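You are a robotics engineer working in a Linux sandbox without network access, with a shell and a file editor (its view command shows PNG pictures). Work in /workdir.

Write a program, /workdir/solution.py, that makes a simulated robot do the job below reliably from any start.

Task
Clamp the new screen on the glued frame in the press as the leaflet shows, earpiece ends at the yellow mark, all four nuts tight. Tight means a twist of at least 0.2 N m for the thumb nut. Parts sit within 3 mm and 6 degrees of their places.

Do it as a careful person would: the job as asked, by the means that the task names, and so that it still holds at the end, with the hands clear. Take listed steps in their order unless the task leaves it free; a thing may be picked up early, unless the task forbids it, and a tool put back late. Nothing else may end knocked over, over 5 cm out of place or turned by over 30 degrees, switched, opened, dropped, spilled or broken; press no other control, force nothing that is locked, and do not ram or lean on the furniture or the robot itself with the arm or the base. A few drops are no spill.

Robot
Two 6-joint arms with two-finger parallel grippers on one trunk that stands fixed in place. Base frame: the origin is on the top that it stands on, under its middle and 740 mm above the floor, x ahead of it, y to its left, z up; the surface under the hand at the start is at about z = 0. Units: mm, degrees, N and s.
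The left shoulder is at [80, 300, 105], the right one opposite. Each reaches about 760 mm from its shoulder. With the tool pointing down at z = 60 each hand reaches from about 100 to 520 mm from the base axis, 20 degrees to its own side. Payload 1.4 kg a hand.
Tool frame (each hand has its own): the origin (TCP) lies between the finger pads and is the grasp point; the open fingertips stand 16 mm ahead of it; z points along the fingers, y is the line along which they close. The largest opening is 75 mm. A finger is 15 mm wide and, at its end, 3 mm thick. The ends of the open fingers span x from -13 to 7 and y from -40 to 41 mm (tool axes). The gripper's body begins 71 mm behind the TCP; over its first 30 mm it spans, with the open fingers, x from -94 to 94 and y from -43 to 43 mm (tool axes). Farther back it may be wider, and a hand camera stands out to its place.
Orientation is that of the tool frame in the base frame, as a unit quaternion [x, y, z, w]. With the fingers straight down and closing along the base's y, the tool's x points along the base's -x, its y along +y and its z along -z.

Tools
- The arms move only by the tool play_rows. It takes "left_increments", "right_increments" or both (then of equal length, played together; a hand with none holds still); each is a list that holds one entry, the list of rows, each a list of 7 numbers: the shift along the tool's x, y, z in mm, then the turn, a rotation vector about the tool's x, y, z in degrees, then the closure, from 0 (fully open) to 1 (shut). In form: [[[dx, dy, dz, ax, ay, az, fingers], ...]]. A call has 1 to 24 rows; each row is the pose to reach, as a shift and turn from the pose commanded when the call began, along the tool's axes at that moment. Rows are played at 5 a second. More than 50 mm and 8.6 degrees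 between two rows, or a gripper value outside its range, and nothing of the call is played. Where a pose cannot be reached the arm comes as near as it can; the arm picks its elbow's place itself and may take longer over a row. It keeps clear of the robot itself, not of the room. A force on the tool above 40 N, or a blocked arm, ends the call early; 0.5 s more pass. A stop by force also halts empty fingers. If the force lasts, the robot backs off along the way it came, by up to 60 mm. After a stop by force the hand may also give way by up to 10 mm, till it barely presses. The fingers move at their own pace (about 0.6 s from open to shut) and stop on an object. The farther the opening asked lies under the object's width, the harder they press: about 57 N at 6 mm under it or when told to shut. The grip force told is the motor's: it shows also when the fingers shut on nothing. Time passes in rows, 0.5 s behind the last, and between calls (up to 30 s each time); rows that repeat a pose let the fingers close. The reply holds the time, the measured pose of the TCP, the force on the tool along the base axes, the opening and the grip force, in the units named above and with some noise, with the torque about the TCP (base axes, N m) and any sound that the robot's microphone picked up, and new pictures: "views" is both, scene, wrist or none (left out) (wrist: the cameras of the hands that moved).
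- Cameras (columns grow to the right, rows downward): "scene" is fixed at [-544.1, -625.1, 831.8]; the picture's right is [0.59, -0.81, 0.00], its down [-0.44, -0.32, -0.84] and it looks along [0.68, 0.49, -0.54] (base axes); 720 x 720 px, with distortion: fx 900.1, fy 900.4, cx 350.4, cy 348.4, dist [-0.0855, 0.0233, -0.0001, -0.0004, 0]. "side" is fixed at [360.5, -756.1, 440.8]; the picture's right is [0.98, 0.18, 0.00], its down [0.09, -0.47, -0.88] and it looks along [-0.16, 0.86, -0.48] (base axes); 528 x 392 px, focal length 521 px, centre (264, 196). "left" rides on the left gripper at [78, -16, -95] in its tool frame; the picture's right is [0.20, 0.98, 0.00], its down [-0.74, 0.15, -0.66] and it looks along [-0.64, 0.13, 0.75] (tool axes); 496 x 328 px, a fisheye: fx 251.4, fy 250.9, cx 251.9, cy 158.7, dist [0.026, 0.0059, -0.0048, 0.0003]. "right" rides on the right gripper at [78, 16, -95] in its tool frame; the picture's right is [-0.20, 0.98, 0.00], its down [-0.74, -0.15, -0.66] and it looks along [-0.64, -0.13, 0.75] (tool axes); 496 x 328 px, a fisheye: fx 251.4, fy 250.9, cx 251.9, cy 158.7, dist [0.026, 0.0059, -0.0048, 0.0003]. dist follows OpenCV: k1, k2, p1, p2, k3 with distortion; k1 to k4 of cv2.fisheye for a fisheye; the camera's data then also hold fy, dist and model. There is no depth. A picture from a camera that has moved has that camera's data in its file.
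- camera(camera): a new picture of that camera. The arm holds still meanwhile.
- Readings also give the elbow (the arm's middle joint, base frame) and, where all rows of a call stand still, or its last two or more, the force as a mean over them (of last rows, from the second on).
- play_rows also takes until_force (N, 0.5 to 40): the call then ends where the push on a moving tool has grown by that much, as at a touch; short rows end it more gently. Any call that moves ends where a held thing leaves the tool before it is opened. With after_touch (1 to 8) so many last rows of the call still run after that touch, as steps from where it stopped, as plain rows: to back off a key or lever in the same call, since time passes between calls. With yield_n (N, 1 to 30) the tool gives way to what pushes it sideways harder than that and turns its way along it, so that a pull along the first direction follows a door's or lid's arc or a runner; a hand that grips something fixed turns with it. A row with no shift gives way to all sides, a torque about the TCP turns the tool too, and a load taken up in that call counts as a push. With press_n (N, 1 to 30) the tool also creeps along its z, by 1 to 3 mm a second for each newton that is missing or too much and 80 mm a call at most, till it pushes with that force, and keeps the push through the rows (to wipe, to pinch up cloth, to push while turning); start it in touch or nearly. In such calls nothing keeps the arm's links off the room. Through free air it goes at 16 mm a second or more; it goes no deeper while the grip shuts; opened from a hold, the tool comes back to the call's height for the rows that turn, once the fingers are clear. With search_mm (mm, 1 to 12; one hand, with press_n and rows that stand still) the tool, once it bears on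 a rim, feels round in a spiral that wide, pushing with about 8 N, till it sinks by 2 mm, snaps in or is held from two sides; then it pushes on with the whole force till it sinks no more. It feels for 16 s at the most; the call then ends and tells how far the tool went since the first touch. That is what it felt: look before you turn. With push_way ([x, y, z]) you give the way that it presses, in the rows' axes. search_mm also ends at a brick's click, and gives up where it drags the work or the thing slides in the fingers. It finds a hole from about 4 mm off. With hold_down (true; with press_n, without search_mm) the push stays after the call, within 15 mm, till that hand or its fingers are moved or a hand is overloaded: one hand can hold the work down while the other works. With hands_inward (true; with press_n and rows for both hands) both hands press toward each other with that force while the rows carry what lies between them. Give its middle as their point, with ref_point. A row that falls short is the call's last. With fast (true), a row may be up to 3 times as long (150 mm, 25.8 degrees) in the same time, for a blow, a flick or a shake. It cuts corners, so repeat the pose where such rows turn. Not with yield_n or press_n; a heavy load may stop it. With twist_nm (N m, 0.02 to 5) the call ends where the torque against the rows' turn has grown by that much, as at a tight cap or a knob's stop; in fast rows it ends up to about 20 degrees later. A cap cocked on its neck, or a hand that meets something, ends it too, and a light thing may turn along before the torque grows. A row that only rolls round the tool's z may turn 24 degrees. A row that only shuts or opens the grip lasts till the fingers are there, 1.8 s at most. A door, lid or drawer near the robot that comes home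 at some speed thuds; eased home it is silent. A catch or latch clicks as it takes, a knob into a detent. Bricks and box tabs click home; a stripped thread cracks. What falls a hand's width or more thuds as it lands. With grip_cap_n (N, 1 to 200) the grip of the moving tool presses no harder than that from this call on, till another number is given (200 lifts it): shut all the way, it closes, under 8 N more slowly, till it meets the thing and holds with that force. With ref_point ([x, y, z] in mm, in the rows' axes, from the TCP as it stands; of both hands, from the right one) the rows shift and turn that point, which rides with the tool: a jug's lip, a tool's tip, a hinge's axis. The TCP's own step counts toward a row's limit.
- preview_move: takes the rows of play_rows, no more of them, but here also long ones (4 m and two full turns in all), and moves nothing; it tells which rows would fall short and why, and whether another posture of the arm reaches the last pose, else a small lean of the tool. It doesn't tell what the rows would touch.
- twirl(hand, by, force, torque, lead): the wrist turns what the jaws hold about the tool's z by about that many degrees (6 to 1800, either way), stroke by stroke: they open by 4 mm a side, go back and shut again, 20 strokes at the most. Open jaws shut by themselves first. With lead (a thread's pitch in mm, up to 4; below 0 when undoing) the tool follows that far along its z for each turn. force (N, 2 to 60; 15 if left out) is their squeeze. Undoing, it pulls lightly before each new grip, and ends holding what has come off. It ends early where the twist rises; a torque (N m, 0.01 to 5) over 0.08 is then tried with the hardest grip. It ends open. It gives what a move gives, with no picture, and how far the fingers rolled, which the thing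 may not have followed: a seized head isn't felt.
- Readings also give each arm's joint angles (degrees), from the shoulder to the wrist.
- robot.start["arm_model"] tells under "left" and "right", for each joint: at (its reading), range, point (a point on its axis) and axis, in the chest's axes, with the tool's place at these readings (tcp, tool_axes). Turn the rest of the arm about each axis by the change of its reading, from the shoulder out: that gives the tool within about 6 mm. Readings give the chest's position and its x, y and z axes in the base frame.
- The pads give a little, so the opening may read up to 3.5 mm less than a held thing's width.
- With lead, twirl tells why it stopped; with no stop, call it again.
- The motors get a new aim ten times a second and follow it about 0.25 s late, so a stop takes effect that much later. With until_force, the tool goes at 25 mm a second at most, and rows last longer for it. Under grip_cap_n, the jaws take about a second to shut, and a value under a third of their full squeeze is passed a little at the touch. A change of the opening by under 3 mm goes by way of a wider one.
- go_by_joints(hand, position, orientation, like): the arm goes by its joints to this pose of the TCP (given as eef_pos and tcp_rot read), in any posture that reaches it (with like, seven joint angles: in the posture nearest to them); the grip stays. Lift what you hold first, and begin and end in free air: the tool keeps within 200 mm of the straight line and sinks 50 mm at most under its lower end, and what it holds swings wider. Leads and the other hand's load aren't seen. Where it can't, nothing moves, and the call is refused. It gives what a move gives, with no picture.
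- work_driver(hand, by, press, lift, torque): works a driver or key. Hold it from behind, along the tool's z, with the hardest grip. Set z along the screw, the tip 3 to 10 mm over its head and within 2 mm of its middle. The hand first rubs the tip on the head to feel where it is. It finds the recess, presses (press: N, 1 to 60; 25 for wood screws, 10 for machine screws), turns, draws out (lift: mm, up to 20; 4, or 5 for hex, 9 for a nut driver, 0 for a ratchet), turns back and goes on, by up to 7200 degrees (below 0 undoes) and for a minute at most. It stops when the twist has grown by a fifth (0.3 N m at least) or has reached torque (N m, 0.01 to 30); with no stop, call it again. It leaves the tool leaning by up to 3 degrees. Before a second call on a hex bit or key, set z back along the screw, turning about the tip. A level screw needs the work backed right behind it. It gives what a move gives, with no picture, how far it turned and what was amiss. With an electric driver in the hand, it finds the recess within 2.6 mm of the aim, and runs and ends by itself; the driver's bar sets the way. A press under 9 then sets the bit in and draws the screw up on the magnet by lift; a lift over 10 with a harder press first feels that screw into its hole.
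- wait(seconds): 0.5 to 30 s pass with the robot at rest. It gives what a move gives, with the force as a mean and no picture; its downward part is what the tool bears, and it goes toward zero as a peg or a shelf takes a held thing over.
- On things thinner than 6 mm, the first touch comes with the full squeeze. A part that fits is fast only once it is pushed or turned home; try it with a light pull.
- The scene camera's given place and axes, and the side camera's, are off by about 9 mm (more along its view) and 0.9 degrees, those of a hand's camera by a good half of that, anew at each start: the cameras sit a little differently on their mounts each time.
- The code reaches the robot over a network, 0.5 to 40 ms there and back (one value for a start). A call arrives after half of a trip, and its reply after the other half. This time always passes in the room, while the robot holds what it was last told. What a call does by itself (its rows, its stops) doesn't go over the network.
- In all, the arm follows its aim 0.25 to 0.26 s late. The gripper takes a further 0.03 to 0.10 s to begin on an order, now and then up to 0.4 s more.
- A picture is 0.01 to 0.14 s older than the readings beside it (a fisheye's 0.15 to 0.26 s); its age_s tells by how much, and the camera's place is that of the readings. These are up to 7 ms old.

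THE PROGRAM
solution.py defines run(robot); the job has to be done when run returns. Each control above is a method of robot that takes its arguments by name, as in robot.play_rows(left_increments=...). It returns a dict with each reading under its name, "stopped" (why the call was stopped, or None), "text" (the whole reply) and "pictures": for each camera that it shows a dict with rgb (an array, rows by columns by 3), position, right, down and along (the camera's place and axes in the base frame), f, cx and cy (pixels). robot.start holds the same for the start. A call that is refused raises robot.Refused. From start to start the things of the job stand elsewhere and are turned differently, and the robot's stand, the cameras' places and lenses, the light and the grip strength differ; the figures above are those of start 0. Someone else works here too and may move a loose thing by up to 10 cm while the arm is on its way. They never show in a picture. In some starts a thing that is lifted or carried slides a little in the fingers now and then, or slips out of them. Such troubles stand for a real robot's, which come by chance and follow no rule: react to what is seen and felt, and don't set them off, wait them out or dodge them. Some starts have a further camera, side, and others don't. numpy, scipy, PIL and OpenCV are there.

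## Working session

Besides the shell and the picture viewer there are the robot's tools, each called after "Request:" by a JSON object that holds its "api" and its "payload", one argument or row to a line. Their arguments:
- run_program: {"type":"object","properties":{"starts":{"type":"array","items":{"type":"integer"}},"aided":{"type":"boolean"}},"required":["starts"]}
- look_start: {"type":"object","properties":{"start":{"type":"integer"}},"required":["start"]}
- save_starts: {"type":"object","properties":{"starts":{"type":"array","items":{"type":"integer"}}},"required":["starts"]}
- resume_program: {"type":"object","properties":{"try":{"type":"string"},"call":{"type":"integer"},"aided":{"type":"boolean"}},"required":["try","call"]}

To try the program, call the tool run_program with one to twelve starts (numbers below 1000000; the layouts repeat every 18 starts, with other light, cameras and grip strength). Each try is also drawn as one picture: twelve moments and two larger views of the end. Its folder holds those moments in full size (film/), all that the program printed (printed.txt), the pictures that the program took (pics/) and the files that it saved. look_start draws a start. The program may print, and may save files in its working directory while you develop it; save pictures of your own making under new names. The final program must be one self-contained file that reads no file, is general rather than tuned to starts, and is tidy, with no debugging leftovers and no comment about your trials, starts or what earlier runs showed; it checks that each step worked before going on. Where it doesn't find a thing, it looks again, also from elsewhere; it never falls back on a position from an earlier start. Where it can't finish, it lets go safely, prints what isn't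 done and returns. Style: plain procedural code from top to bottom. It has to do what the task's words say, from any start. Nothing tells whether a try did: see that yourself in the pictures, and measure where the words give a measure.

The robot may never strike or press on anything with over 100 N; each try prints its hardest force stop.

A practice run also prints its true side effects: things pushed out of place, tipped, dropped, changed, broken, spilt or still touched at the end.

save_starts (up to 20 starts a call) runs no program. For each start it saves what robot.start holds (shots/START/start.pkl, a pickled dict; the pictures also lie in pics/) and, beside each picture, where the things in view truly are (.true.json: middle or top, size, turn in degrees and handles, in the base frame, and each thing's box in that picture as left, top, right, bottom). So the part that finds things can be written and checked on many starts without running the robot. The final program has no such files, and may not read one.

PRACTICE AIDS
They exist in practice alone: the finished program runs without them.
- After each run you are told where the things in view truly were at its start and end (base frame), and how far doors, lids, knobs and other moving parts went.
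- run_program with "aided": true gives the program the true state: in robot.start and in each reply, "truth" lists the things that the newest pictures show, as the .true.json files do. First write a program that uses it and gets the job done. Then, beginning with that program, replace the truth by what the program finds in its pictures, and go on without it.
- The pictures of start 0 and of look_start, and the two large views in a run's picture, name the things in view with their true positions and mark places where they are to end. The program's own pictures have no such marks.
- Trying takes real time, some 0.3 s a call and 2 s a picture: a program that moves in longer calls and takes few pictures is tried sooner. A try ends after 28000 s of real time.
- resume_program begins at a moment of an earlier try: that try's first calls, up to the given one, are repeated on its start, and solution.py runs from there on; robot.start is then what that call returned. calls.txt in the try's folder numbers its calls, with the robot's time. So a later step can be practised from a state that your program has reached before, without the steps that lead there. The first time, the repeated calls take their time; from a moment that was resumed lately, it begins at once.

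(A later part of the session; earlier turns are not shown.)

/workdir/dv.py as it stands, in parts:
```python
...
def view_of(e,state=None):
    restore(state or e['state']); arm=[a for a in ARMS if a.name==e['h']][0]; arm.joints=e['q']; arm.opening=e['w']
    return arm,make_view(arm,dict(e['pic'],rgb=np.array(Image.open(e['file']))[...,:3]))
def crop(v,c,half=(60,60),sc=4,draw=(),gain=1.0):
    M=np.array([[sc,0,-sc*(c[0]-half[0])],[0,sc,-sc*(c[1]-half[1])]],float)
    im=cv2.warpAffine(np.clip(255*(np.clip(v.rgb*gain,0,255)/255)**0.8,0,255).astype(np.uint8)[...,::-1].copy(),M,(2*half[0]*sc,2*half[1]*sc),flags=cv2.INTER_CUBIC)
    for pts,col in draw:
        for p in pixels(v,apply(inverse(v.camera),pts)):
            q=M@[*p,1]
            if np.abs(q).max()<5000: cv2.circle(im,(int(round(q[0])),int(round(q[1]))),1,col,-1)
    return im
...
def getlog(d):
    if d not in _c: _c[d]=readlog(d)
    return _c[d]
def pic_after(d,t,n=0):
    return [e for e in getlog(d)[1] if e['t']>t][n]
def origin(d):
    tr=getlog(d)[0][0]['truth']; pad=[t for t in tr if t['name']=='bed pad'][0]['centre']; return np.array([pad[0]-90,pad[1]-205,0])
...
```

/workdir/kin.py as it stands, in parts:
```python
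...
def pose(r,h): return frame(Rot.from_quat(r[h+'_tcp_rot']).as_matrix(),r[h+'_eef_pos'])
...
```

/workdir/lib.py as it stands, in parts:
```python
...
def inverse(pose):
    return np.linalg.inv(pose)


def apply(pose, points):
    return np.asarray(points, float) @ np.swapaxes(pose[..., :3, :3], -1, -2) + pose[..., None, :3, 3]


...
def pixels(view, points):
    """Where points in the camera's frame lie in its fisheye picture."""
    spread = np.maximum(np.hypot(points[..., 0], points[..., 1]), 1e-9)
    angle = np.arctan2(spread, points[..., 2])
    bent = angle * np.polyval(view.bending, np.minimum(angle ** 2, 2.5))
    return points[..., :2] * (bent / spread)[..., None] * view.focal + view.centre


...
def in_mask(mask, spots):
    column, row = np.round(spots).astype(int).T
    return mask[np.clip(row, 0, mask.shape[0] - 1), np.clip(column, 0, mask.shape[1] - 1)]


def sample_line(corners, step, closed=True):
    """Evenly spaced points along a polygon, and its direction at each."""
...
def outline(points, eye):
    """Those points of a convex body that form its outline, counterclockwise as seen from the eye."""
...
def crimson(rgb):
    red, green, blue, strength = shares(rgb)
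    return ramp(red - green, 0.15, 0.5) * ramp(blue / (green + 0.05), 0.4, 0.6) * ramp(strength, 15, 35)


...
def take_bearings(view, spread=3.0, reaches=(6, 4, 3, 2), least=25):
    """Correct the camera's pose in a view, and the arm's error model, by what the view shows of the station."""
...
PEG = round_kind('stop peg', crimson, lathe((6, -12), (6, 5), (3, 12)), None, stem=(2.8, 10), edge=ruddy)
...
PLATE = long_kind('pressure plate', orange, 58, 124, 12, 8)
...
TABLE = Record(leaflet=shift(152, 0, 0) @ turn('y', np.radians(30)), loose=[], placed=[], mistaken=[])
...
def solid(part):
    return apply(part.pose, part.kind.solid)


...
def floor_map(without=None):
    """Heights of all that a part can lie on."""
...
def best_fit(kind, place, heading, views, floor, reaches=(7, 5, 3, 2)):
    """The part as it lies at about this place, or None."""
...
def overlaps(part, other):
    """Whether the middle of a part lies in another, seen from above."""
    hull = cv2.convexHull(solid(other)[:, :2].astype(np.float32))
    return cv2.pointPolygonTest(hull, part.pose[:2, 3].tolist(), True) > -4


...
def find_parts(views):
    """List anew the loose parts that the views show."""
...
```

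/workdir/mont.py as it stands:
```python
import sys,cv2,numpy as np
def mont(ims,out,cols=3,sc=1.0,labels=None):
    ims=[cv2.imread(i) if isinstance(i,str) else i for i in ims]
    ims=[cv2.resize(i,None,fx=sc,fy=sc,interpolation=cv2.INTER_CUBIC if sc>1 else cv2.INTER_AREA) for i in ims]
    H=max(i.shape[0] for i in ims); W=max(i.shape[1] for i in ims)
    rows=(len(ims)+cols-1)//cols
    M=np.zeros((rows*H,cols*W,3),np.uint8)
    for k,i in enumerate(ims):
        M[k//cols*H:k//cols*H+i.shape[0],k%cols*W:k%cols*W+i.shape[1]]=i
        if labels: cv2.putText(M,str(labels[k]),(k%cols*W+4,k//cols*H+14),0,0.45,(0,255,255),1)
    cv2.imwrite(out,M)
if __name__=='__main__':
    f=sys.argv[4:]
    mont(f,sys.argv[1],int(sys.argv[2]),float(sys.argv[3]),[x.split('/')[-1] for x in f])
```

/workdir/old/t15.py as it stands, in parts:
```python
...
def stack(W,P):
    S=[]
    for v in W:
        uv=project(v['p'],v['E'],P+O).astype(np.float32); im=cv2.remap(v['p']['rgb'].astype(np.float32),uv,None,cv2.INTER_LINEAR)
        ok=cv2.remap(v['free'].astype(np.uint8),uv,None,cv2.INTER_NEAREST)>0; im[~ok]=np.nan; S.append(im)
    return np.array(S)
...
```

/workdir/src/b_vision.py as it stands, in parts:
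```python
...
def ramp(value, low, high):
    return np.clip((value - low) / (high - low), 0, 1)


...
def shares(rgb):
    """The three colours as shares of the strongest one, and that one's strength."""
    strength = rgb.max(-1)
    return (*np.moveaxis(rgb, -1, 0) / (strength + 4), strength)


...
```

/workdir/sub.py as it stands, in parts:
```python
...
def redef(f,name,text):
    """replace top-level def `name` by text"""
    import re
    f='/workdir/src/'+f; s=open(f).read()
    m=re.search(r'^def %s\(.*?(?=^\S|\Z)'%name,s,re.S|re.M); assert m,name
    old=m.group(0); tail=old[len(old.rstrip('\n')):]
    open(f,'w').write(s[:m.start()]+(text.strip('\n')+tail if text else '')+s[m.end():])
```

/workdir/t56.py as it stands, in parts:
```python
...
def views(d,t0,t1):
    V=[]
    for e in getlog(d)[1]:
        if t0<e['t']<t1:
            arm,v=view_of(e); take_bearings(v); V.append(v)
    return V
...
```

```bash
cd /workdir && cat src/g_nuts.py src/h_job.py src/y_debug.py src/z_main.py build.py sub.py
```

```text
# ---------------------------------------------------------------- the nuts

NUT_TRAVEL = 3.4     # turns, and mm, from where a nut takes its thread to where it meets the spacer
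NUT_OPENING = 42.0
TIGHT = 0.45         # N m as read; of this the wrist's own friction is about 0.1
WRIST_STIFFNESS = 8.0   # N m for each radian that the command runs ahead of a tight nut


def swing(robot, arm, middle, grasp, start, end, **options):
    """Turn the tool about the vertical through a point, from one heading to another."""
    line = joints_for(arm, shift(middle) @ turn('z', np.linspace(start, end, int(abs(end - start) / 0.13) + 2)) @ grasp)
    return play(robot, arm, line[1:] + arm.droop + FRICTION_LAG * np.tanh(np.diff(line, axis=0) / 0.002), **options)


def stroke_costs(arm, middle, grasp, headings, maps):
    poses = shift(middle) @ turn('z', headings) @ grasp
    return np.where(joint_room(joints_for(arm, poses)) > 3, pose_costs(arm, poses, NUT_OPENING, maps, 20), np.inf)


def thread_on(robot, arm, seat):
    """Turn the held nut, resting on the tip of its stud, on to the thread, and try it with a light pull."""
    grasp, middle, start = inverse(HELD_BIAS @ arm.held.pose), seat[:3, 3], heading_of(seat)
    headings = start - np.radians(np.arange(0, 240, 4))
    blocked = np.append(stroke_costs(arm, middle + NUT_TRAVEL * UP, grasp, headings, obstacle_maps()) > 14, True)
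    end = headings[np.argmax(blocked[1:])]
    nut, arm.held = arm.held, None   # should the arm stop now, the nut is to stay on its stud
    swing(robot, arm, middle + UP, grasp, start, end)
    height = (tool_pose(arm) @ nut.pose)[2, 3]
    line, lead = line_to(arm, shift(*middle[:2], height + 6) @ turn('z', end) @ grasp, 2.0)
    play(robot, arm, line + lead)
    arm.held, nut.turns = nut, (start - end) / (2 * np.pi)
    note('  threaded', np.degrees(start - end), height, held_pose(arm)[2, 3] - height, arm.force, arm.opening)  #D
    if held_pose(arm)[2, 3] < height + 1.6 and height < middle[2] + NUT_TRAVEL + 2:
        return True
    if slide(robot, arm, shift(middle + 13 * UP) @ turn('z', end) @ grasp, 3.0)[2] > 5:
        return True
    swing(robot, arm, middle + 13 * UP, grasp, end, start)
    return False


def plan_strokes(nut):
    """The arm, the grasp and the first and last heading of the longest stroke that can be made on a nut."""
    maps, middle, strokes = obstacle_maps(nut), nut.pose[:3, 3], []
    for arm, tilt in product(ARMS, (8, 15, 22, 29, 36)):
        grasp, outward = pinch(0, tilt, NUT.half, -3), middle - foot_of(arm)[:3, 3]
        headings = np.arctan2(outward[1], outward[0]) + np.radians(np.arange(180, -181, -4))
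        usable = stroke_costs(arm, middle, grasp, headings, maps) < 7
        for run in np.split(np.arange(len(headings)), np.flatnonzero(np.diff(usable)) + 1):
            if usable[run[0]] and len(run) > 8:
                at_hand = np.abs(arm.command - mirrored(arm, PARKED)).max() > 0.01
                strokes.append((len(run) + 15 * at_hand - abs(tilt - 15) / 3, arm, grasp, *headings[run[[0, -1]]]))
    if not strokes:
        raise Setback('neither hand can turn one of the nuts')
    return max(strokes, key=lambda stroke: stroke[0])[1:]


def screw(robot, arm, middle, grasp, start, end):
    """Turn a gripped nut clockwise toward a heading: briskly while it runs free, else in small steps till it is tight.

    Gives the heading that was reached, and whether the nut is tight.
    """
    heading, torque, free_steps = start, 0.0, 0
    while heading > end + 0.01 and torque < TIGHT:
        if free_steps >= 2:
            stopped = swing(robot, arm, middle, grasp, heading, end, twist_nm=0.12, may_stop=True)['stopped']
            turned = heading_of(turn('z', -(heading + end) / 2) @ tool_pose(arm) @ inverse(grasp))
            heading, torque, free_steps = (heading + end) / 2 + turned if stopped else end, 0.0, 0
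        else:
            step = np.clip((TIGHT + 0.15 - torque) / WRIST_STIFFNESS, 0.025, 0.06)
            swing(robot, arm, middle, grasp, heading, heading - step)
            heading, torque = heading - step, arm.torque[2]
            free_steps = free_steps + 1 if torque < 0.17 else 0
        note('    screw', np.degrees(start - heading), arm.torque[2], np.degrees(arm.command - arm.joints)[5], arm.force, arm.opening)  #D
    return heading, torque >= TIGHT


def run_down(robot, nut, turns):
    """Turn a nut, stroke by stroke, till it has made so many turns in all or is tight. Tells whether it is tight."""
    def middle():
        return nut.pose[:3, 3] + max(0, NUT_TRAVEL - nut.turns) * UP

    arm, grasp, start, end = plan_strokes(nut)
    note('nut', arm.name, nut.pose[:2, 3], nut.turns, turns, np.degrees(start - end), np.degrees(np.arccos(-grasp[2, 2])))  #D
    if not hover(robot, arm, shift(middle()) @ turn('z', start) @ grasp, closure_for(NUT_OPENING)):
        raise Setback('the hand cannot get at one of the nuts')
    observe(robot, arm)
    while True:
        slide(robot, arm, shift(middle()) @ turn('z', start) @ grasp)
        set_jaws(robot, arm, 0)
        if not grips(arm, NUT):
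            TABLE.placed.remove(nut)
            raise Setback('one of the nuts is not on its stud')
        heading, tight = screw(robot, arm, middle(), grasp, start, max(end, start - 2 * np.pi * max(turns - nut.turns, 0.04)))
        nut.turns += (start - heading) / (2 * np.pi)
        set_jaws(robot, arm, NUT_OPENING)
        if tight or nut.turns > turns - 0.1:
            withdraw(robot, arm, 30)
            return tight
        swing(robot, arm, middle(), grasp, heading, start)


def tighten(robot):
    """One round over the nuts, crosswise, so that the bars come down evenly. Tells whether all were tight as found."""
    nuts = [part for goal in NUT.goals for part in TABLE.placed if part.pose is goal]
    turns = max(NUT_TRAVEL - 0.5, min(nut.turns for nut in nuts) + 0.8)
    before = [nut.turns for nut in nuts]
    tight = [run_down(robot, nut, turns) for nut in nuts]
    note('round', tight, np.array([nut.turns for nut in nuts]))  #D
    return all(tight) and max(nut.turns - earlier for nut, earlier in zip(nuts, before)) < 10 / 360


# ---------------------------------------------------------------- the job

SURVEY = [(45, 0, 95, 80, 10, -50), (35, 5, 95, 75, 20, -65), (25, 10, 90, 75, 25, -60), (20, -5, 100, 70, 0, -55),
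          (-5, 15, 85, 75, 30, -80), (-5, 0, 95, 75, 20, -90), (-20, -5, 100, 75, 5, -95), (-10, 5, 90, 65, 0, 20),
          (-40, 15, 75, 70, 0, 0), (-70, 5, 95, 80, -20, 70)]
READY = (10, 5, 90, 65, 0, 0)


def survey_postures(arm, round_number):
    """Where an arm looks from; each round a little differently."""
    change = np.array([7, 2, -4, 0, 8, 15]) * np.sin(round_number * np.array([2.0, 1.1, 1.1, 0, 4.0, 5.0]))
    return [mirrored(arm, posture + change) for posture in SURVEY]


def prepare(robot):
    """Calibrate the hand cameras and the arms, and find the press, the leaflet and the parts."""
    take_readings(robot.start)
    views = []
    for arm in ARMS:
        restart_rows(robot, arm, mirrored(arm, READY))
        glide(robot, arm, backward(arm, shift(380, 400 * arm.side, 260) @ pointing(25 * arm.side, 60)))
        fingers = [look(robot, arm)]
        set_jaws(robot, arm, 25)
        arm.mount = calibrate_mount(arm, fingers + [look(robot, arm)]).pose
        for round_number in range(3):
            own = []
            for posture in survey_postures(arm, round_number):
                glide(robot, arm, posture, closure=0)
                own.append(look(robot, arm))
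            glide(robot, arm, mirrored(arm, READY), mirrored(arm, PARKED))
            if calibrate_arm(arm, own):
                break
        else:
            raise Setback('the press is not to be seen')
        views += own
    find_leaflet(views)
    find_parts(views)


def next_kind():
    """The first kind of part, in the order of the leaflet, that is not all in the press; None if there is none."""
    return next((kind for kind in KINDS if free_goals(kind)), None)


def survey(robot, round_number):
    """Look the whole table over again, and the press for parts that went in after all."""
    views, kind = [], next_kind()
    park(robot, ARMS)
    for arm in ARMS:
        for posture in survey_postures(arm, round_number):
            glide(robot, arm, posture, closure=0)
            views.append(observe(robot, arm))
            views[-1].heights = None
        glide(robot, arm, mirrored(arm, READY), mirrored(arm, PARKED))
    for goal in free_goals(kind) if kind else []:
        if sits_at(kind, goal, views_of(goal[:3, 3], views, 3)):
            TABLE.placed.append(Record(kind=kind, pose=goal, turns=0.0))
    find_parts(views)


def choose(parts):
    """The plan for the part to be moved next. One that lies on its side goes first, while it has the choice of places."""
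    plans = [plan for plan in (plan_direct(part, ARMS, obstacle_maps(part)) for part in parts) if plan]
    first = cheapest(plan for plan in plans if abs(plan.pose[2, 2]) < 0.5 and plan.cost < 13) or cheapest(plans)
    return plan_move(first.part, ARMS) if first else cheapest(plan_move(part, ARMS) for part in parts)


def install(robot, kind):
    """Move one part of this kind a step nearer to its place: into the press, or to where it is easier to take."""
    parts = [part for part in TABLE.loose if part.kind is kind]
    plan = choose(parts)
    if not plan:
        for part in parts:
            inspect(robot, part)
        plan = choose(parts)
    if not plan:
        TABLE.mistaken += parts
        raise Setback(f'no {kind.name} is within reach' if parts else f'no {kind.name} is to be seen')
    note(kind.name, plan.arm.name, plan.pose[:3, 3], plan.pose[2, 2], plan.direct, plan.cost)  #D
    plan = take(robot, plan)
    if plan:
        (place if plan.direct else set_down)(robot, plan.arm)


def free_hands(robot):
    """Lift the hands out of the work, set down what they still hold, and park them."""
    for arm in ARMS:
        if np.abs(arm.command - mirrored(arm, PARKED)).max() < 0.01:
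            continue
        if not (arm.held and grips(arm, arm.held.kind)):
            arm.held = None
            set_jaws(robot, arm, arm.opening + 8)
        withdraw(robot, arm)
        if arm.held:
            observe(robot, arm)
            set_down(robot, arm)
        park(robot, [arm])


def assemble(robot):
    """Work through the leaflet; after each setback free the hands and look afresh. Tells whether all is done."""
    setbacks, upset, rounds = [], False, 0
    for _ in range(120):
        checkpoint(robot)  #D
        kind = next_kind()
        try:
            if upset:
                free_hands(robot)
                if kind:
                    survey(robot, len(setbacks))
                upset = False
            elif kind:
                install(robot, kind)
            elif tighten(robot):
                return True
            else:
                rounds += 1
        except (Setback, robot.Refused) as problem:
            print(f'Setback: {problem}.')
            note('SETBACK', problem)  #D
            setbacks.append(len(TABLE.placed))
            upset = True
        if setbacks.count(len(TABLE.placed)) > 5 or rounds > 8:
            break
    return False
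def snapshot():  #D
    part = lambda p: p and (KINDS.index(p.kind), p.pose, {k: v for k, v in p.__dict__.items() if k in ('turns', 'origin')})  #D
    return dict(arms=[dict(a.__dict__, held=part(a.held), sights=list(a.sights), shunned=list(a.shunned)) for a in ARMS], leaflet=TABLE.leaflet, loose=[part(p) for p in TABLE.loose], placed=[part(p) for p in TABLE.placed])  #D
def restore(s):  #D
    part = lambda p: p and Record(kind=KINDS[p[0]], pose=next((g for g in KINDS[p[0]].goals if np.allclose(g, p[1], atol=2.1) and np.allclose(g[:3, :3], p[1][:3, :3])), p[1]), **(p[2] if len(p) > 2 else {}))  #D
    for a, d in zip(ARMS, s['arms']): a.__dict__.update(d); a.held = part(a.held); a.sights = list(a.sights)  #D
    TABLE.leaflet, TABLE.loose, TABLE.placed = s['leaflet'], [part(p) for p in s['loose']], [part(p) for p in s['placed']]  #D
class Counted:  #D
    def __init__(self, robot): self.robot, self.start, self.Refused, self.calls, self.t = robot, robot.start, robot.Refused, 0, 0  #D
    def __getattr__(self, name):  #D
        def call(**k):  #D
            r = getattr(self.robot, name)(**k); self.calls += 1; self.t = r.get('t', self.t); return r  #D
        return call  #D
def checkpoint(robot):  #D
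    pickle.dump(snapshot(), open(f'state_{robot.calls}.pkl', 'wb')); note('== call', robot.calls, 't', robot.t, time.strftime('%T'), 'cpu', round(time.process_time()))  #D
    if robot.t > globals().get('LIMIT', 1e9) or len(TABLE.placed) >= globals().get('MOST', 99): raise SystemExit  #D


def run(robot):
    robot = Counted(robot); log('start', truth=robot.start.get('truth'))  #D
    try:
        if 'STATE' in globals(): restore(STATE); take_readings(robot.start); return assemble(robot)  #D
        prepare(robot)
    except (Setback, robot.Refused) as problem:
        print(f'Nothing is done: {problem}.')
        return
    done = assemble(robot)
    for _ in range(3):
        with suppress(Setback, robot.Refused):
            free_hands(robot)
    missing = [f'{len(free_goals(kind))} x {kind.name}' for kind in KINDS if free_goals(kind)]
    if missing:
        print(f"Not in the press: {', '.join(missing)}.")
    print('The screen is clamped and all four nuts are tight.' if done else 'The nuts are not all tight.')
import sys,glob,re,base64
# build.py                      -> lib.py
# build.py final                -> solution.py without #D lines
# build.py dev|m_x.py [state.pkl] [NAME=value ...] -> solution.py with debug lines
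args=sys.argv[1:]; main=args[0] if args else None
lib=''.join(open(f).read() for f in sorted(glob.glob('src/[a-y]_*.py')))
open('lib.py','w').write(lib)
if main=='final':
    s=lib+open('src/z_main.py').read()
    open('solution.py','w').write(''.join(l for l in s.splitlines(True) if not l.rstrip().endswith('#D')))
elif main:
    st=''.join(f"\nSTATE=pickle.loads(__import__('base64').b64decode({base64.b64encode(open(f,'rb').read())!r}))\n" if f.endswith('.pkl') else f'\n{f}\n' for f in args[1:])
    body=open('src/z_main.py' if main=='dev' else main).read()
    if main=='dev': body+='''
_run = run
def run(robot):
    import traceback
    try: _run(robot)
    except SystemExit: note('limit')
    except Exception: note(traceback.format_exc()); print(traceback.format_exc()[-300:])
'''
    open('solution.py','w').write(lib+st+body)
def sub(f,a,b):
    f='/workdir/src/'+f if '/' not in f and f[1]=='_' and f[0]!='m' else f
    s=open(f).read(); assert s.count(a)==1,(f,a,s.count(a)); open(f,'w').write(s.replace(a,b))
def redef(f,name,text):
    """replace top-level def `name` by text"""
    import re
    f='/workdir/src/'+f; s=open(f).read()
    m=re.search(r'^def %s\(.*?(?=^\S|\Z)'%name,s,re.S|re.M); assert m,name
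    old=m.group(0); tail=old[len(old.rstrip('\n')):]
    open(f,'w').write(s[:m.start()]+(text.strip('\n')+tail if text else '')+s[m.end():])
```

```bash
cd /workdir && cat dv.py summ.py t34.py t55.py t56.py; ls runs | tail -30; nproc
```

```text
from lib import *
import lib,glob,re,os
from mont import mont
from PIL import Image
KN={k.name:k for k in KINDS}
def readlog(d):
    L=[]
    with open(f'runs/{d}/log.pkl','rb') as f:
        while True:
            try: L.append(pickle.load(f))
            except Exception: break
    files=[f for f in sorted(glob.glob(f'runs/{d}/pics/*.png'),key=lambda f:int(os.path.basename(f).split('_')[0])) if re.search('_(left|right).png',f) and not os.path.basename(f).startswith('000_')]
    P=[]
    for i,e in enumerate(L):
        if e['tag']=='pic': e['truth']=L[i-1].get('truth'); e['t']=L[i-1].get('t'); e['i']=i; P.append(e)
    if len(files)>len(P): files=files[-len(P):] if P and not np.array_equal(np.array(Image.open(files[0]))[100,100:140,:3],P[0]['sig']) else files
    for e,f in zip(P,files): e['file']=f; e['call']=int(os.path.basename(f).split('_')[0])
    return L,P
def view_of(e,state=None):
    restore(state or e['state']); arm=[a for a in ARMS if a.name==e['h']][0]; arm.joints=e['q']; arm.opening=e['w']
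    return arm,make_view(arm,dict(e['pic'],rgb=np.array(Image.open(e['file']))[...,:3]))
def crop(v,c,half=(60,60),sc=4,draw=(),gain=1.0):
    M=np.array([[sc,0,-sc*(c[0]-half[0])],[0,sc,-sc*(c[1]-half[1])]],float)
    im=cv2.warpAffine(np.clip(255*(np.clip(v.rgb*gain,0,255)/255)**0.8,0,255).astype(np.uint8)[...,::-1].copy(),M,(2*half[0]*sc,2*half[1]*sc),flags=cv2.INTER_CUBIC)
    for pts,col in draw:
        for p in pixels(v,apply(inverse(v.camera),pts)):
            q=M@[*p,1]
            if np.abs(q).max()<5000: cv2.circle(im,(int(round(q[0])),int(round(q[1]))),1,col,-1)
    return im
def tcp_px(v,p=(0,0,16)): return pixels(v,apply(inverse(v.arm.mount),[p]))[0]
def overlay(arm,v):
    d=[(np.vstack([ring(3,24,h,12) for h in HOLES]+[ring(3,STUD_TOP,s,12) for s in STUDS]),(0,255,0))]
    if arm.held:
        T=tool_pose(arm)@arm.held.pose; k=arm.held.kind
        d.append((sample_line(outline(apply(T,k.body),v.camera[:3,3]),2)[0],(255,255,0)))
        if k is PEG: d.append((apply(T,ring(2.5,-22,count=12)),(0,255,255)))
        for r,c in k.bores: d.append((apply(T,ring(r,k.half,c,12)),(0,255,255)))
    return d
def sheet(P,idx,half=(55,55),sc=3,cols=4,out='v/a.png',over=True,at=(0,0,16)):
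    ims=[]
    for i in idx:
        arm,v=view_of(P[i]); ims.append(crop(v,tcp_px(v,at),half,sc,overlay(arm,v) if over else ()))
    mont(ims,out,cols,1,[f"{i} t{P[i]['t']:.0f}" for i in idx])
_c={}
def getlog(d):
    if d not in _c: _c[d]=readlog(d)
    return _c[d]
def pic_after(d,t,n=0):
    return [e for e in getlog(d)[1] if e['t']>t][n]
def origin(d):
    tr=getlog(d)[0][0]['truth']; pad=[t for t in tr if t['name']=='bed pad'][0]['centre']; return np.array([pad[0]-90,pad[1]-205,0])
def truth(d,e,name):
    return [((np.array(t['centre'])-origin(d)).round().astype(int).tolist(),t['tilt'],int(t['yaw'])) for t in e['truth'] or [] if name in t['name']]
class Sheet:
    def __init__(s): s.ims=[]; s.lab=[]
    def add(s,d,t,p=None,n=0,half=(40,40),sc=4,name=None,over=False):
        e=pic_after(d,t,n); arm,v=view_of(e)
        c=tcp_px(v) if p is None else pixels(v,apply(inverse(v.camera),[p]))[0]
        s.ims.append(crop(v,c,half,sc,overlay(arm,v) if over else [(np.array([p],float),(0,255,0))] if p is not None else [])); s.lab.append(f"{d} t{e['t']:.0f}")
        if name: print(d,e['t'],truth(d,e,name))
        return arm,v
    def save(s,cols=3,out='v/a.png'): mont(s.ims,out,cols,1,s.lab)
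import sys,re
# compact one-line-per-attempt summary of notes.txt; -v keeps more
V='-v' in sys.argv
for d in [a for a in sys.argv[1:] if a[0]!='-']:
    print('##',d); line=''; pokes=0
    for l in list(open(f'runs/{d}/notes.txt'))+['== end 0 t 0']:
        l=re.sub(r'\s+',' ',l.strip()).replace('[ ','[').replace(' ]',']'); l=re.sub(r'(\.\d)\d+',r'\1',l); l=re.sub(r'\.(?=[ \]])','',l)
        if pokes and not l.startswith(('poke','held','bearings')): line+=f' p{pokes}'; pokes=0
        if l.startswith('=='):
            if line and line!=last: print(line)
            last=''; line='c'+l.split()[2]+' t'+l.split()[4].split('.')[0]
        elif l.startswith('poke'): pokes+=1
        elif l.startswith('held'): line+=' SLID'*('SLID' in l)
        elif l.startswith(('travel','bearings','settle','screw')): pass
        elif l.startswith('close fit'): line+=' cf'+(l[10:].replace('(','').replace(')','') if V or 'None' in l else '')
        elif l.startswith('grip'): w=l.split(); line+=f' g{w[1]} tilt{w[-3].split(".")[0]}'
        elif l.startswith('goal'): line+=' >'+l[5:].replace(' ',',')
        elif l.startswith('pushed'): line+=' h'+l.split()[1]
        elif l.startswith('sits'): w=l.split(); line+=' s'+(l[5:] if V else w[-3]+'/'+w[-1])
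        elif l.startswith('stop:'): line+=' STOP '+l[6:].replace('; the commanded pose is now the measured one','')[:130]
        else: line+=' | '+l[:110].replace('True','D').replace('False','R')
from off import *
import sys
D=pickle.load(open('v/arms.pkl','rb')); R=pickle.load(open('v/found.pkl','rb'))
def tl(G): return round(np.degrees(np.arctan2(G[0,2]*np.sign(G[1,1]) if abs(G[1,1])>.5 else -G[1,2]*np.sign(G[0,1]),-G[2,2])))
for s,(arms,V,tr,O) in D.items():
    if len(sys.argv)>1 and str(s) not in sys.argv: continue
    lib.ARMS[:]=arms; [(setattr(a,"joints",mirrored(a,PARKED)),setattr(a,"command",mirrored(a,PARKED)),setattr(a,"shunned",[])) for a in arms]; TABLE.leaflet=R[s][0]; TABLE.loose=[Record(kind=KINDS[k],pose=T) for k,T,m in R[s][1]]; TABLE.placed=[]; o=[]; t0=time.time()
    for k in KINDS:
        while free_goals(k):
            parts=[p for p in TABLE.loose if p.kind is k]; pl=choose(parts); g=free_goals(k)[0]; p=pl.part if pl else parts[0]
            if pl is None: o.append(f'{k.name[-5:]}:NONE{p.pose[:2,3].round().astype(int).tolist()}t{np.degrees(np.arccos(p.pose[2,2])):.0f}')
            else:
                o.append(f'{"" if pl.direct else "*"}{pl.arm.name[0]}{tl(pl.grasp)}/{pl.cost:.0f}'+('L' if abs(p.pose[2,2])<.5 else ''))
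                if pl.direct: g=best_seat(pl.arm,k,pl.grasp,obstacle_maps(p))[1]
            TABLE.loose.remove(p); TABLE.placed.append(Record(kind=k,pose=g))
        o.append('|')
    for n in TABLE.placed[-4:]:
        a,G,s0,e0=plan_strokes(n); o.append(f'{a.name[0]}{tl(G)}:{np.degrees(s0-e0):.0f}')
    print(s,O[:2],' '.join(o),round(time.time()-t0))
from dv import *
def tl(G): return round(np.degrees(np.arctan2(G[0,2]*np.sign(G[1,1]) if abs(G[1,1])>.5 else -G[1,2]*np.sign(G[0,1]),-G[2,2])))
def why(p,arms=ARMS,top=4,direct=True):
    maps=obstacle_maps(p); print('part',p.kind.name,p.pose[:3,3],'axis',p.pose[:3,2],'feet',[foot_of(a)[:2,3].round() for a in ARMS])
    for arm in arms:
        res=[]; pts=gripper_points(open_width(p.kind),arm); rem=ramp(np.linalg.norm(pts-[0,0,10],axis=1),15,90)
        for poses,G,price,sq in grasps(p):
            if direct and not sq: continue
            T=poses@G; room=np.minimum(joint_room(joints_for(arm,T)),joint_room(joints_for(arm,shift(20*UP)@T))+1); c=pose_costs(arm,T,open_width(p.kind),maps,20)
            k=np.argmin(np.where(np.isfinite(c),c,1000-room)); t=T[k]
            if room[k]<-0.4: continue
            pl=apply(t,pts); gap=pl[:,2]-height_at(maps[0],pl)-3*rem; j=gap.argmin()
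            s=best_seat(arm,p.kind,inverse(squared(p.kind,inverse(G))),maps)[0]
            res.append((min(c[k],50-min(gap[j],0))+min(s,60)+price,arm.name,'Gtilt',tl(G),'tilt',round(np.degrees(np.arccos(-t[2,2]))),'room',round(room[k],1),'gap',round(gap[j],1),pts[j].round(),'pick',round(c[k],1),'seat',round(s,1),'elbow',elbow_room(arm,joints_for(arm,t[None]),pts[::3]).round()))
        res.sort(key=lambda r:r[0])
        for r in res[:top]: print('  ',*r[1:])
def st(d,c):
    restore(pickle.load(open(f'runs/{d}/state_{c}.pkl','rb')))
if __name__=='__main__':
    for d,c in (('015_start9',58),('015_start9',225),('015_start17',183)):
        st(d,c); p=min([p for p in TABLE.loose if p.kind is PEG],key=lambda p:abs(p.pose[2,2])); why(p)
from dv import *
def views(d,t0,t1):
    V=[]
    for e in getlog(d)[1]:
        if t0<e['t']<t1:
            arm,v=view_of(e); take_bearings(v); V.append(v)
    return V
if __name__=='__main__':
  S=Sheet(); S.add('015_start8',243,(-164,-407,22))
  for d,t0,t1,p in (('015_start13',262,348,(62,-145,14)),('015_start8',255,339,(-163,-409,22))):
    V=views(d,t0,t1); print(len(V)); p=np.array(p,float)
    floor=floor_map(); grid = np.stack(np.meshgrid(np.arange(-430, 330, 3.), np.arange(-650, 590, 3.), indexing='ij'), -1)
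    C=top_view(V,[crimson],17,floor,grid); print([(a.astype(int).tolist(),round(c,2)) for a,b,c in likely_places(PEG,C,grid,3.)], 'max near',C[crimson][np.linalg.norm(grid-p[:2],axis=2)<20].max())
    f=best_fit(PEG,p[:2],0,V,floor); print(f.pose[:3,3],f.pose[2,2],f.score,f.colour)
    for v in views_of(p,V,3): S.ims.append(crop(v,pixels(v,apply(inverse(v.camera),[p]))[0],(40,40),4)); S.lab.append(d)
  S.save(4)
007_start15
007_start17
007_start2
007_start3
007_start4
007_start5
007_start7
007_start9
008_start0
008_start12
008_start3
009_start0
009_start15
009_start3
009_start7
010_start3
010_start7
011_start3
011_start8
012_start15
013_start15
014_start3
015_start1
015_start11
015_start13
015_start16
015_start17
015_start6
015_start8
015_start9
2
```

```bash
cd /workdir && cat > t57.py <<'E'
from dv import *
# colour statistics (blue/green ratio) of pegs, plate and wood over the runs
import glob
for d in sorted(glob.glob('runs/015_*')):
    d=d[5:]; L,P=getlog(d); O=origin(d); tr=L[0]['truth']
    out={'peg':[], 'plate':[], 'wood':[]}
    for e in P[24:34]:
        arm,v=view_of(e); take_bearings(v); v.heights=None
        for p in TABLE.loose:
            if p.kind in (PEG,PLATE):
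                pts,_=sample_line(outline(p.kind.body,(inverse(p.pose)@v.camera)[:3,3]),2); pts=pts*(1-3.5/np.abs(p.kind.body).max(0))
                pts=apply(p.pose,pts)
                if np.linalg.norm(p.pose[:3,3]-v.camera[:3,3])>260: continue
                s=pixels(v,apply(inverse(v.camera),pts)); c,r=np.round(s[in_mask(v.free,s)]).astype(int).T
                if len(c)>10: out['peg' if p.kind is PEG else 'plate'].append(np.median(v.rgb[r,c],0))
        g=np.stack(np.meshgrid(np.arange(-260,-150,10),np.arange(-400,400,10),0),-1).reshape(-1,3)
        s=pixels(v,apply(inverse(v.camera),g)); c,r=np.round(s[in_mask(v.free,s)]).astype(int).T
        if len(c)>10: out['wood'].append(np.median(v.rgb[r,c],0))
    print(d)
    for k,x in out.items():
        x=np.array(x)
        if len(x): 
            st=x.max(1)+4
            print('  ',k,'rgb',np.median(x,0),'r-g',np.percentile((x[:,0]-x[:,1])/st,[0,50,100]),'b/g',np.percentile(x[:,2]/st/(x[:,1]/st+0.05),[0,50,100]),'g/r',np.percentile(x[:,1]/st,[0,50,100]))
E
python t57.py
```

```text
015_start1
   peg rgb [96.23 22.16 18.22] r-g [0.72 0.74 0.75] b/g [0.62 0.67 0.67] g/r [0.21 0.22 0.24]
   wood rgb [58.88 94.03 78.81] r-g [-0.36 -0.35 -0.35] b/g [0.79 0.8  0.8 ] g/r [0.95 0.96 0.96]
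015_start11
   peg rgb [98.23 21.72 15.6 ] r-g [0.73 0.75 0.76] b/g [0.53 0.59 0.72] g/r [0.2  0.2  0.23]
   wood rgb [129.1  106.55  81.6 ] r-g [-0.36  0.14  0.17] b/g [0.68 0.7  0.8 ] g/r [0.8  0.83 0.96]
015_start13
   peg rgb [80.1 20.  16. ] r-g [0.01 0.69 0.77] b/g [0.58 0.69 1.04] g/r [0.19 0.25 0.82]
   wood rgb [60.3  94.55 79.  ] r-g [-0.35 -0.35 -0.35] b/g [0.79 0.79 0.8 ] g/r [0.95 0.96 0.96]
015_start16
   peg rgb [100.76  19.14  16.5 ] r-g [0.73 0.78 0.79] b/g [0.53 0.68 0.77] g/r [0.16 0.18 0.24]
   plate rgb [115.51  57.41  15.36] r-g [0.48 0.49 0.56] b/g [0.12 0.24 0.3 ] g/r [0.39 0.48 0.49]
   wood rgb [ 64.88 102.93  87.62] r-g [-0.36 -0.36 -0.35] b/g [0.81 0.81 0.81] g/r [0.96 0.96 0.96]
015_start17
   peg rgb [81.54 18.81 15.15] r-g [0.63 0.73 0.74] b/g [0.59 0.68 0.74] g/r [0.21 0.22 0.34]
   wood rgb [ 65.25 106.41  89.26] r-g [-0.37 -0.37 -0.37] b/g [0.8 0.8 0.8] g/r [0.96 0.96 0.96]
015_start6
   peg rgb [90.   21.05 16.78] r-g [0.73 0.74 0.74] b/g [0.52 0.65 0.67] g/r [0.2  0.22 0.22]
   wood rgb [ 66.   108.42  89.49] r-g [-0.38 -0.38 -0.35] b/g [0.77 0.78 0.79] g/r [0.96 0.96 0.97]
015_start8
   peg rgb [90.03 19.09 16.  ] r-g [0.69 0.74 0.77] b/g [0.56 0.66 0.75] g/r [0.18 0.22 0.26]
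   wood rgb [58.43 94.09 78.  ] r-g [-0.37 -0.36 -0.36] b/g [0.78 0.79 0.79] g/r [0.96 0.96 0.96]
015_start9
   peg rgb [84.24 19.13 18.08] r-g [0.64 0.72 0.76] b/g [0.54 0.68 0.85] g/r [0.16 0.23 0.33]
   plate rgb [131.26  65.16  21.5 ] r-g [0.48 0.49 0.49] b/g [0.28 0.3  0.32] g/r [0.48 0.48 0.49]
   wood rgb [61.68 93.04 77.75] r-g [-0.37 -0.36  0.1 ] b/g [0.72 0.79 0.79] g/r [0.86 0.96 0.96]
```

```bash
cd /workdir && cat > t58.py <<'E'
from dv import *
d='015_start8'; e=pic_after(d,243); arm,v=view_of(e); take_bearings(v)
p=np.array([-164,-407,22.]); f=best_fit(PEG,p[:2],0,[v],floor_map(),(14,9,6,4,3,2)); print(f.pose[:3,3],f.score,f.colour)
pts,_=sample_line(outline(PEG.body,(inverse(f.pose)@v.camera)[:3,3]),2); pts=apply(f.pose,pts*(1-2.5/np.abs(PEG.body).max(0)))
s=pixels(v,apply(inverse(v.camera),pts)); c,r=np.round(s).astype(int).T; print(v.rgb[r,c][::3], crimson(v.rgb[r,c][::3]), arm.balance)
mont([crop(v,pixels(v,apply(inverse(v.camera),[p]))[0],(40,40),5,[(pts,(0,255,0))])],'v/a.png',1,1,['a'])
E
python t58.py
```

```text
[-164.23 -409.41   22.  ] 0.8927429534237911 0.2684249388865935
[[ 49.51   9.     5.08]
 [ 52.34  12.     5.08]
 [ 58.    12.     5.08]
 [ 58.    13.5    6.77]
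 [ 59.41  10.5    5.08]
 [120.24  33.    27.08]
 [125.9   34.5   28.77]
 [ 94.78  19.5   11.85]
 [ 89.12  19.5   10.15]
 [ 77.8   15.     6.77]
 [ 77.8   16.5    8.46]
 [ 66.49  15.     6.77]
 [ 53.76  10.5    5.08]] [0.17 0.   0.   0.04 0.   1.   1.   0.42 0.1  0.   0.05 0.   0.  ] [1.41 1.5  1.69]
```

```bash
cd /workdir && python - <<'E'
from sub import *
redef('b_vision.py','crimson','''
def crimson(rgb):
    red, green, blue, strength = shares(rgb)
    not_orange = np.maximum(ramp(blue / (green + 0.05), 0.4, 0.6), ramp(-green, -0.33, -0.25))
    return ramp(red - green, 0.15, 0.5) * not_orange * ramp(strength, 15, 35)
''')
E
python build.py; python t58.py; cat > t59.py <<'E'
from t56 import *
V=views('015_start13',262,348)
find_parts(V)
for p in TABLE.loose: print(p.kind.name,p.pose[:3,3],round(p.pose[2,2],2),round(p.score,2),round(p.colour,2),round(p.merit,2))
print([p.kind.name for p in TABLE.placed])
f=best_fit(PEG,np.array([62,-145.]),0,V,floor_map()); print(f.pose[:3,3],f.score,f.colour,[ (o.kind.name,cv2.pointPolygonTest(cv2.convexHull(solid(o)[:, :2].astype(np.float32)),f.pose[:2,3].tolist(),True)) for o in TABLE.loose if overlaps(f,o)])
E
python t59.py
```

```text
[-164.23 -409.41   22.  ] 0.8922132801895402 1.0
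[[ 49.51   9.     5.08]
 [ 52.34  12.     5.08]
 [ 58.    12.     5.08]
 [ 58.    13.5    6.77]
 [ 59.41  10.5    5.08]
 [120.24  33.    27.08]
 [125.9   34.5   28.77]
 [ 94.78  19.5   11.85]
 [ 89.12  19.5   10.15]
 [ 77.8   15.     6.77]
 [ 77.8   16.5    8.46]
 [ 66.49  15.     6.77]
 [ 53.76  10.5    5.08]] [1. 1. 1. 1. 1. 1. 1. 1. 1. 1. 1. 1. 1.] [1.41 1.5  1.69]
new screen [-90.94 204.54  17.  ] 1.0 0.89 1.06 2.04
pressure plate [  88.11 -213.88   14.  ] 1.0 0.94 0.82 2.02
bed pad [ 92.02 205.96  18.  ] 1.0 0.87 1.0 2.0
clamp bar [-57.42 308.58  13.  ] 1.0 0.82 0.93 1.93
clamp bar [ -0.1  355.19  13.  ] 1.0 0.78 1.0 1.91
glued frame [ -0.08 205.39  18.5 ] 1.0 0.87 0.67 1.77
stop peg [124.49  21.49  30.  ] 1.0 0.94 1.0 1.76
thumb nut [-161.06   11.19   10.  ] 1.0 0.79 1.0 1.62
thumb nut [-222.18 -354.75   10.  ] 1.0 0.8 0.86 1.59
thumb nut [-204.6  -271.62   10.  ] 1.0 0.75 0.98 1.57
thumb nut [-146.15 -110.79   10.  ] 1.0 0.69 0.95 1.51
spacer [ -21.42 -372.32   12.5 ] 1.0 0.72 0.91 1.49
spacer [ 122.31 -336.81   12.5 ] 1.0 0.73 0.82 1.47
spacer [-134.06 -446.25    4.5 ] 1.0 0.64 0.97 1.46
spacer [  81.26 -425.23    4.5 ] 1.0 0.64 0.63 1.29
stop peg [  56.68 -146.33   30.  ] 1.0 0.46 0.83 1.11
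['stop peg', 'stop peg', 'stop peg', 'stop peg']
[  67.49 -142.71   14.65] 0.6544159122545293 0.9325106669280488 []
```

```bash
cd /workdir && grep -l "found.pkl" t*.py; cat off.py; grep -l "dump.*found.pkl" t*.py | xargs tail -n 40
```

```text
t30.py
t31.py
t33.py
t34.py
t51.py
from lib import *
import lib
from mont import mont
S12=(0,2,3,4,5,7,9,10,12,14,15,17)
def load(s,run='007'):
    L=pickle.load(open(f'runs/{run}_start{s}/log.pkl','rb')); P=[e for e in L if e['tag']=='pic']; arms=[new_arm('left',1),new_arm('right',-1)]; lib.ARMS[:]=arms; out=[]
    for k,arm in enumerate(arms):
        V=[]
        for e in P[12*k+2:12*k+12]:
            arm.mount=e['mount']; arm.joints=e['q']; arm.opening=e['w']; V.append(make_view(arm,e['pic']))
        assert calibrate_arm(arm,V); out+=V
    tr=L[0]['truth']; pad=[t for t in tr if t['name']=='bed pad'][0]['centre']; O=np.array([pad[0]-90,pad[1]-205,0])
    return arms,out,[dict(t,c=np.array(t['centre'])-O) for t in tr],O,L
def bgr(v,sc=1):
    im=np.clip(v.rgb,0,255).astype(np.uint8)[...,::-1].copy()
    return cv2.resize(im,None,fx=sc,fy=sc,interpolation=cv2.INTER_CUBIC) if sc!=1 else im
==> t30.py <==
from off import *
import sys
D=pickle.load(open('v/survey.pkl','rb')); L0=TABLE.leaflet; R={}
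for s,(arms,V,tr,O) in D.items():
    TABLE.leaflet=L0; find_leaflet(V); t0=time.time(); F=find_parts(V,KINDS); R[s]=[(f.kind.name,f.pose,f.likeness,f.score,f.colour,f.sighted) for f in F]
    if s==0: print(time.time()-t0)
pickle.dump(R,open('v/found.pkl','wb'))

==> t33.py <==
from off import *
D=pickle.load(open('v/survey.pkl','rb')); L0=TABLE.leaflet; R={}
for s,(arms,V,tr,O) in D.items():
    lib.ARMS[:]=arms; TABLE.leaflet=L0; TABLE.loose=[]; TABLE.placed=[]; find_leaflet(V); find_parts(V)
    R[s]=(TABLE.leaflet,[(KINDS.index(p.kind),p.pose,p.merit) for p in TABLE.loose])
    print(s,[sum(p.kind is k for p in TABLE.loose) for k in KINDS],[min([round(p.merit,2) for p in TABLE.loose if p.kind is k]+[9]) for k in KINDS],[ (p.kind.name[-5:],p.pose[:3,3].round().tolist(),round(np.degrees(np.arccos(p.pose[2,2])))) for p in TABLE.loose if p.kind is NUT and p.pose[2,2]<.98],[round(p.pose[1,1],2) for p in TABLE.loose if not p.kind.symmetric])
pickle.dump(R,open('v/found.pkl','wb'))
```

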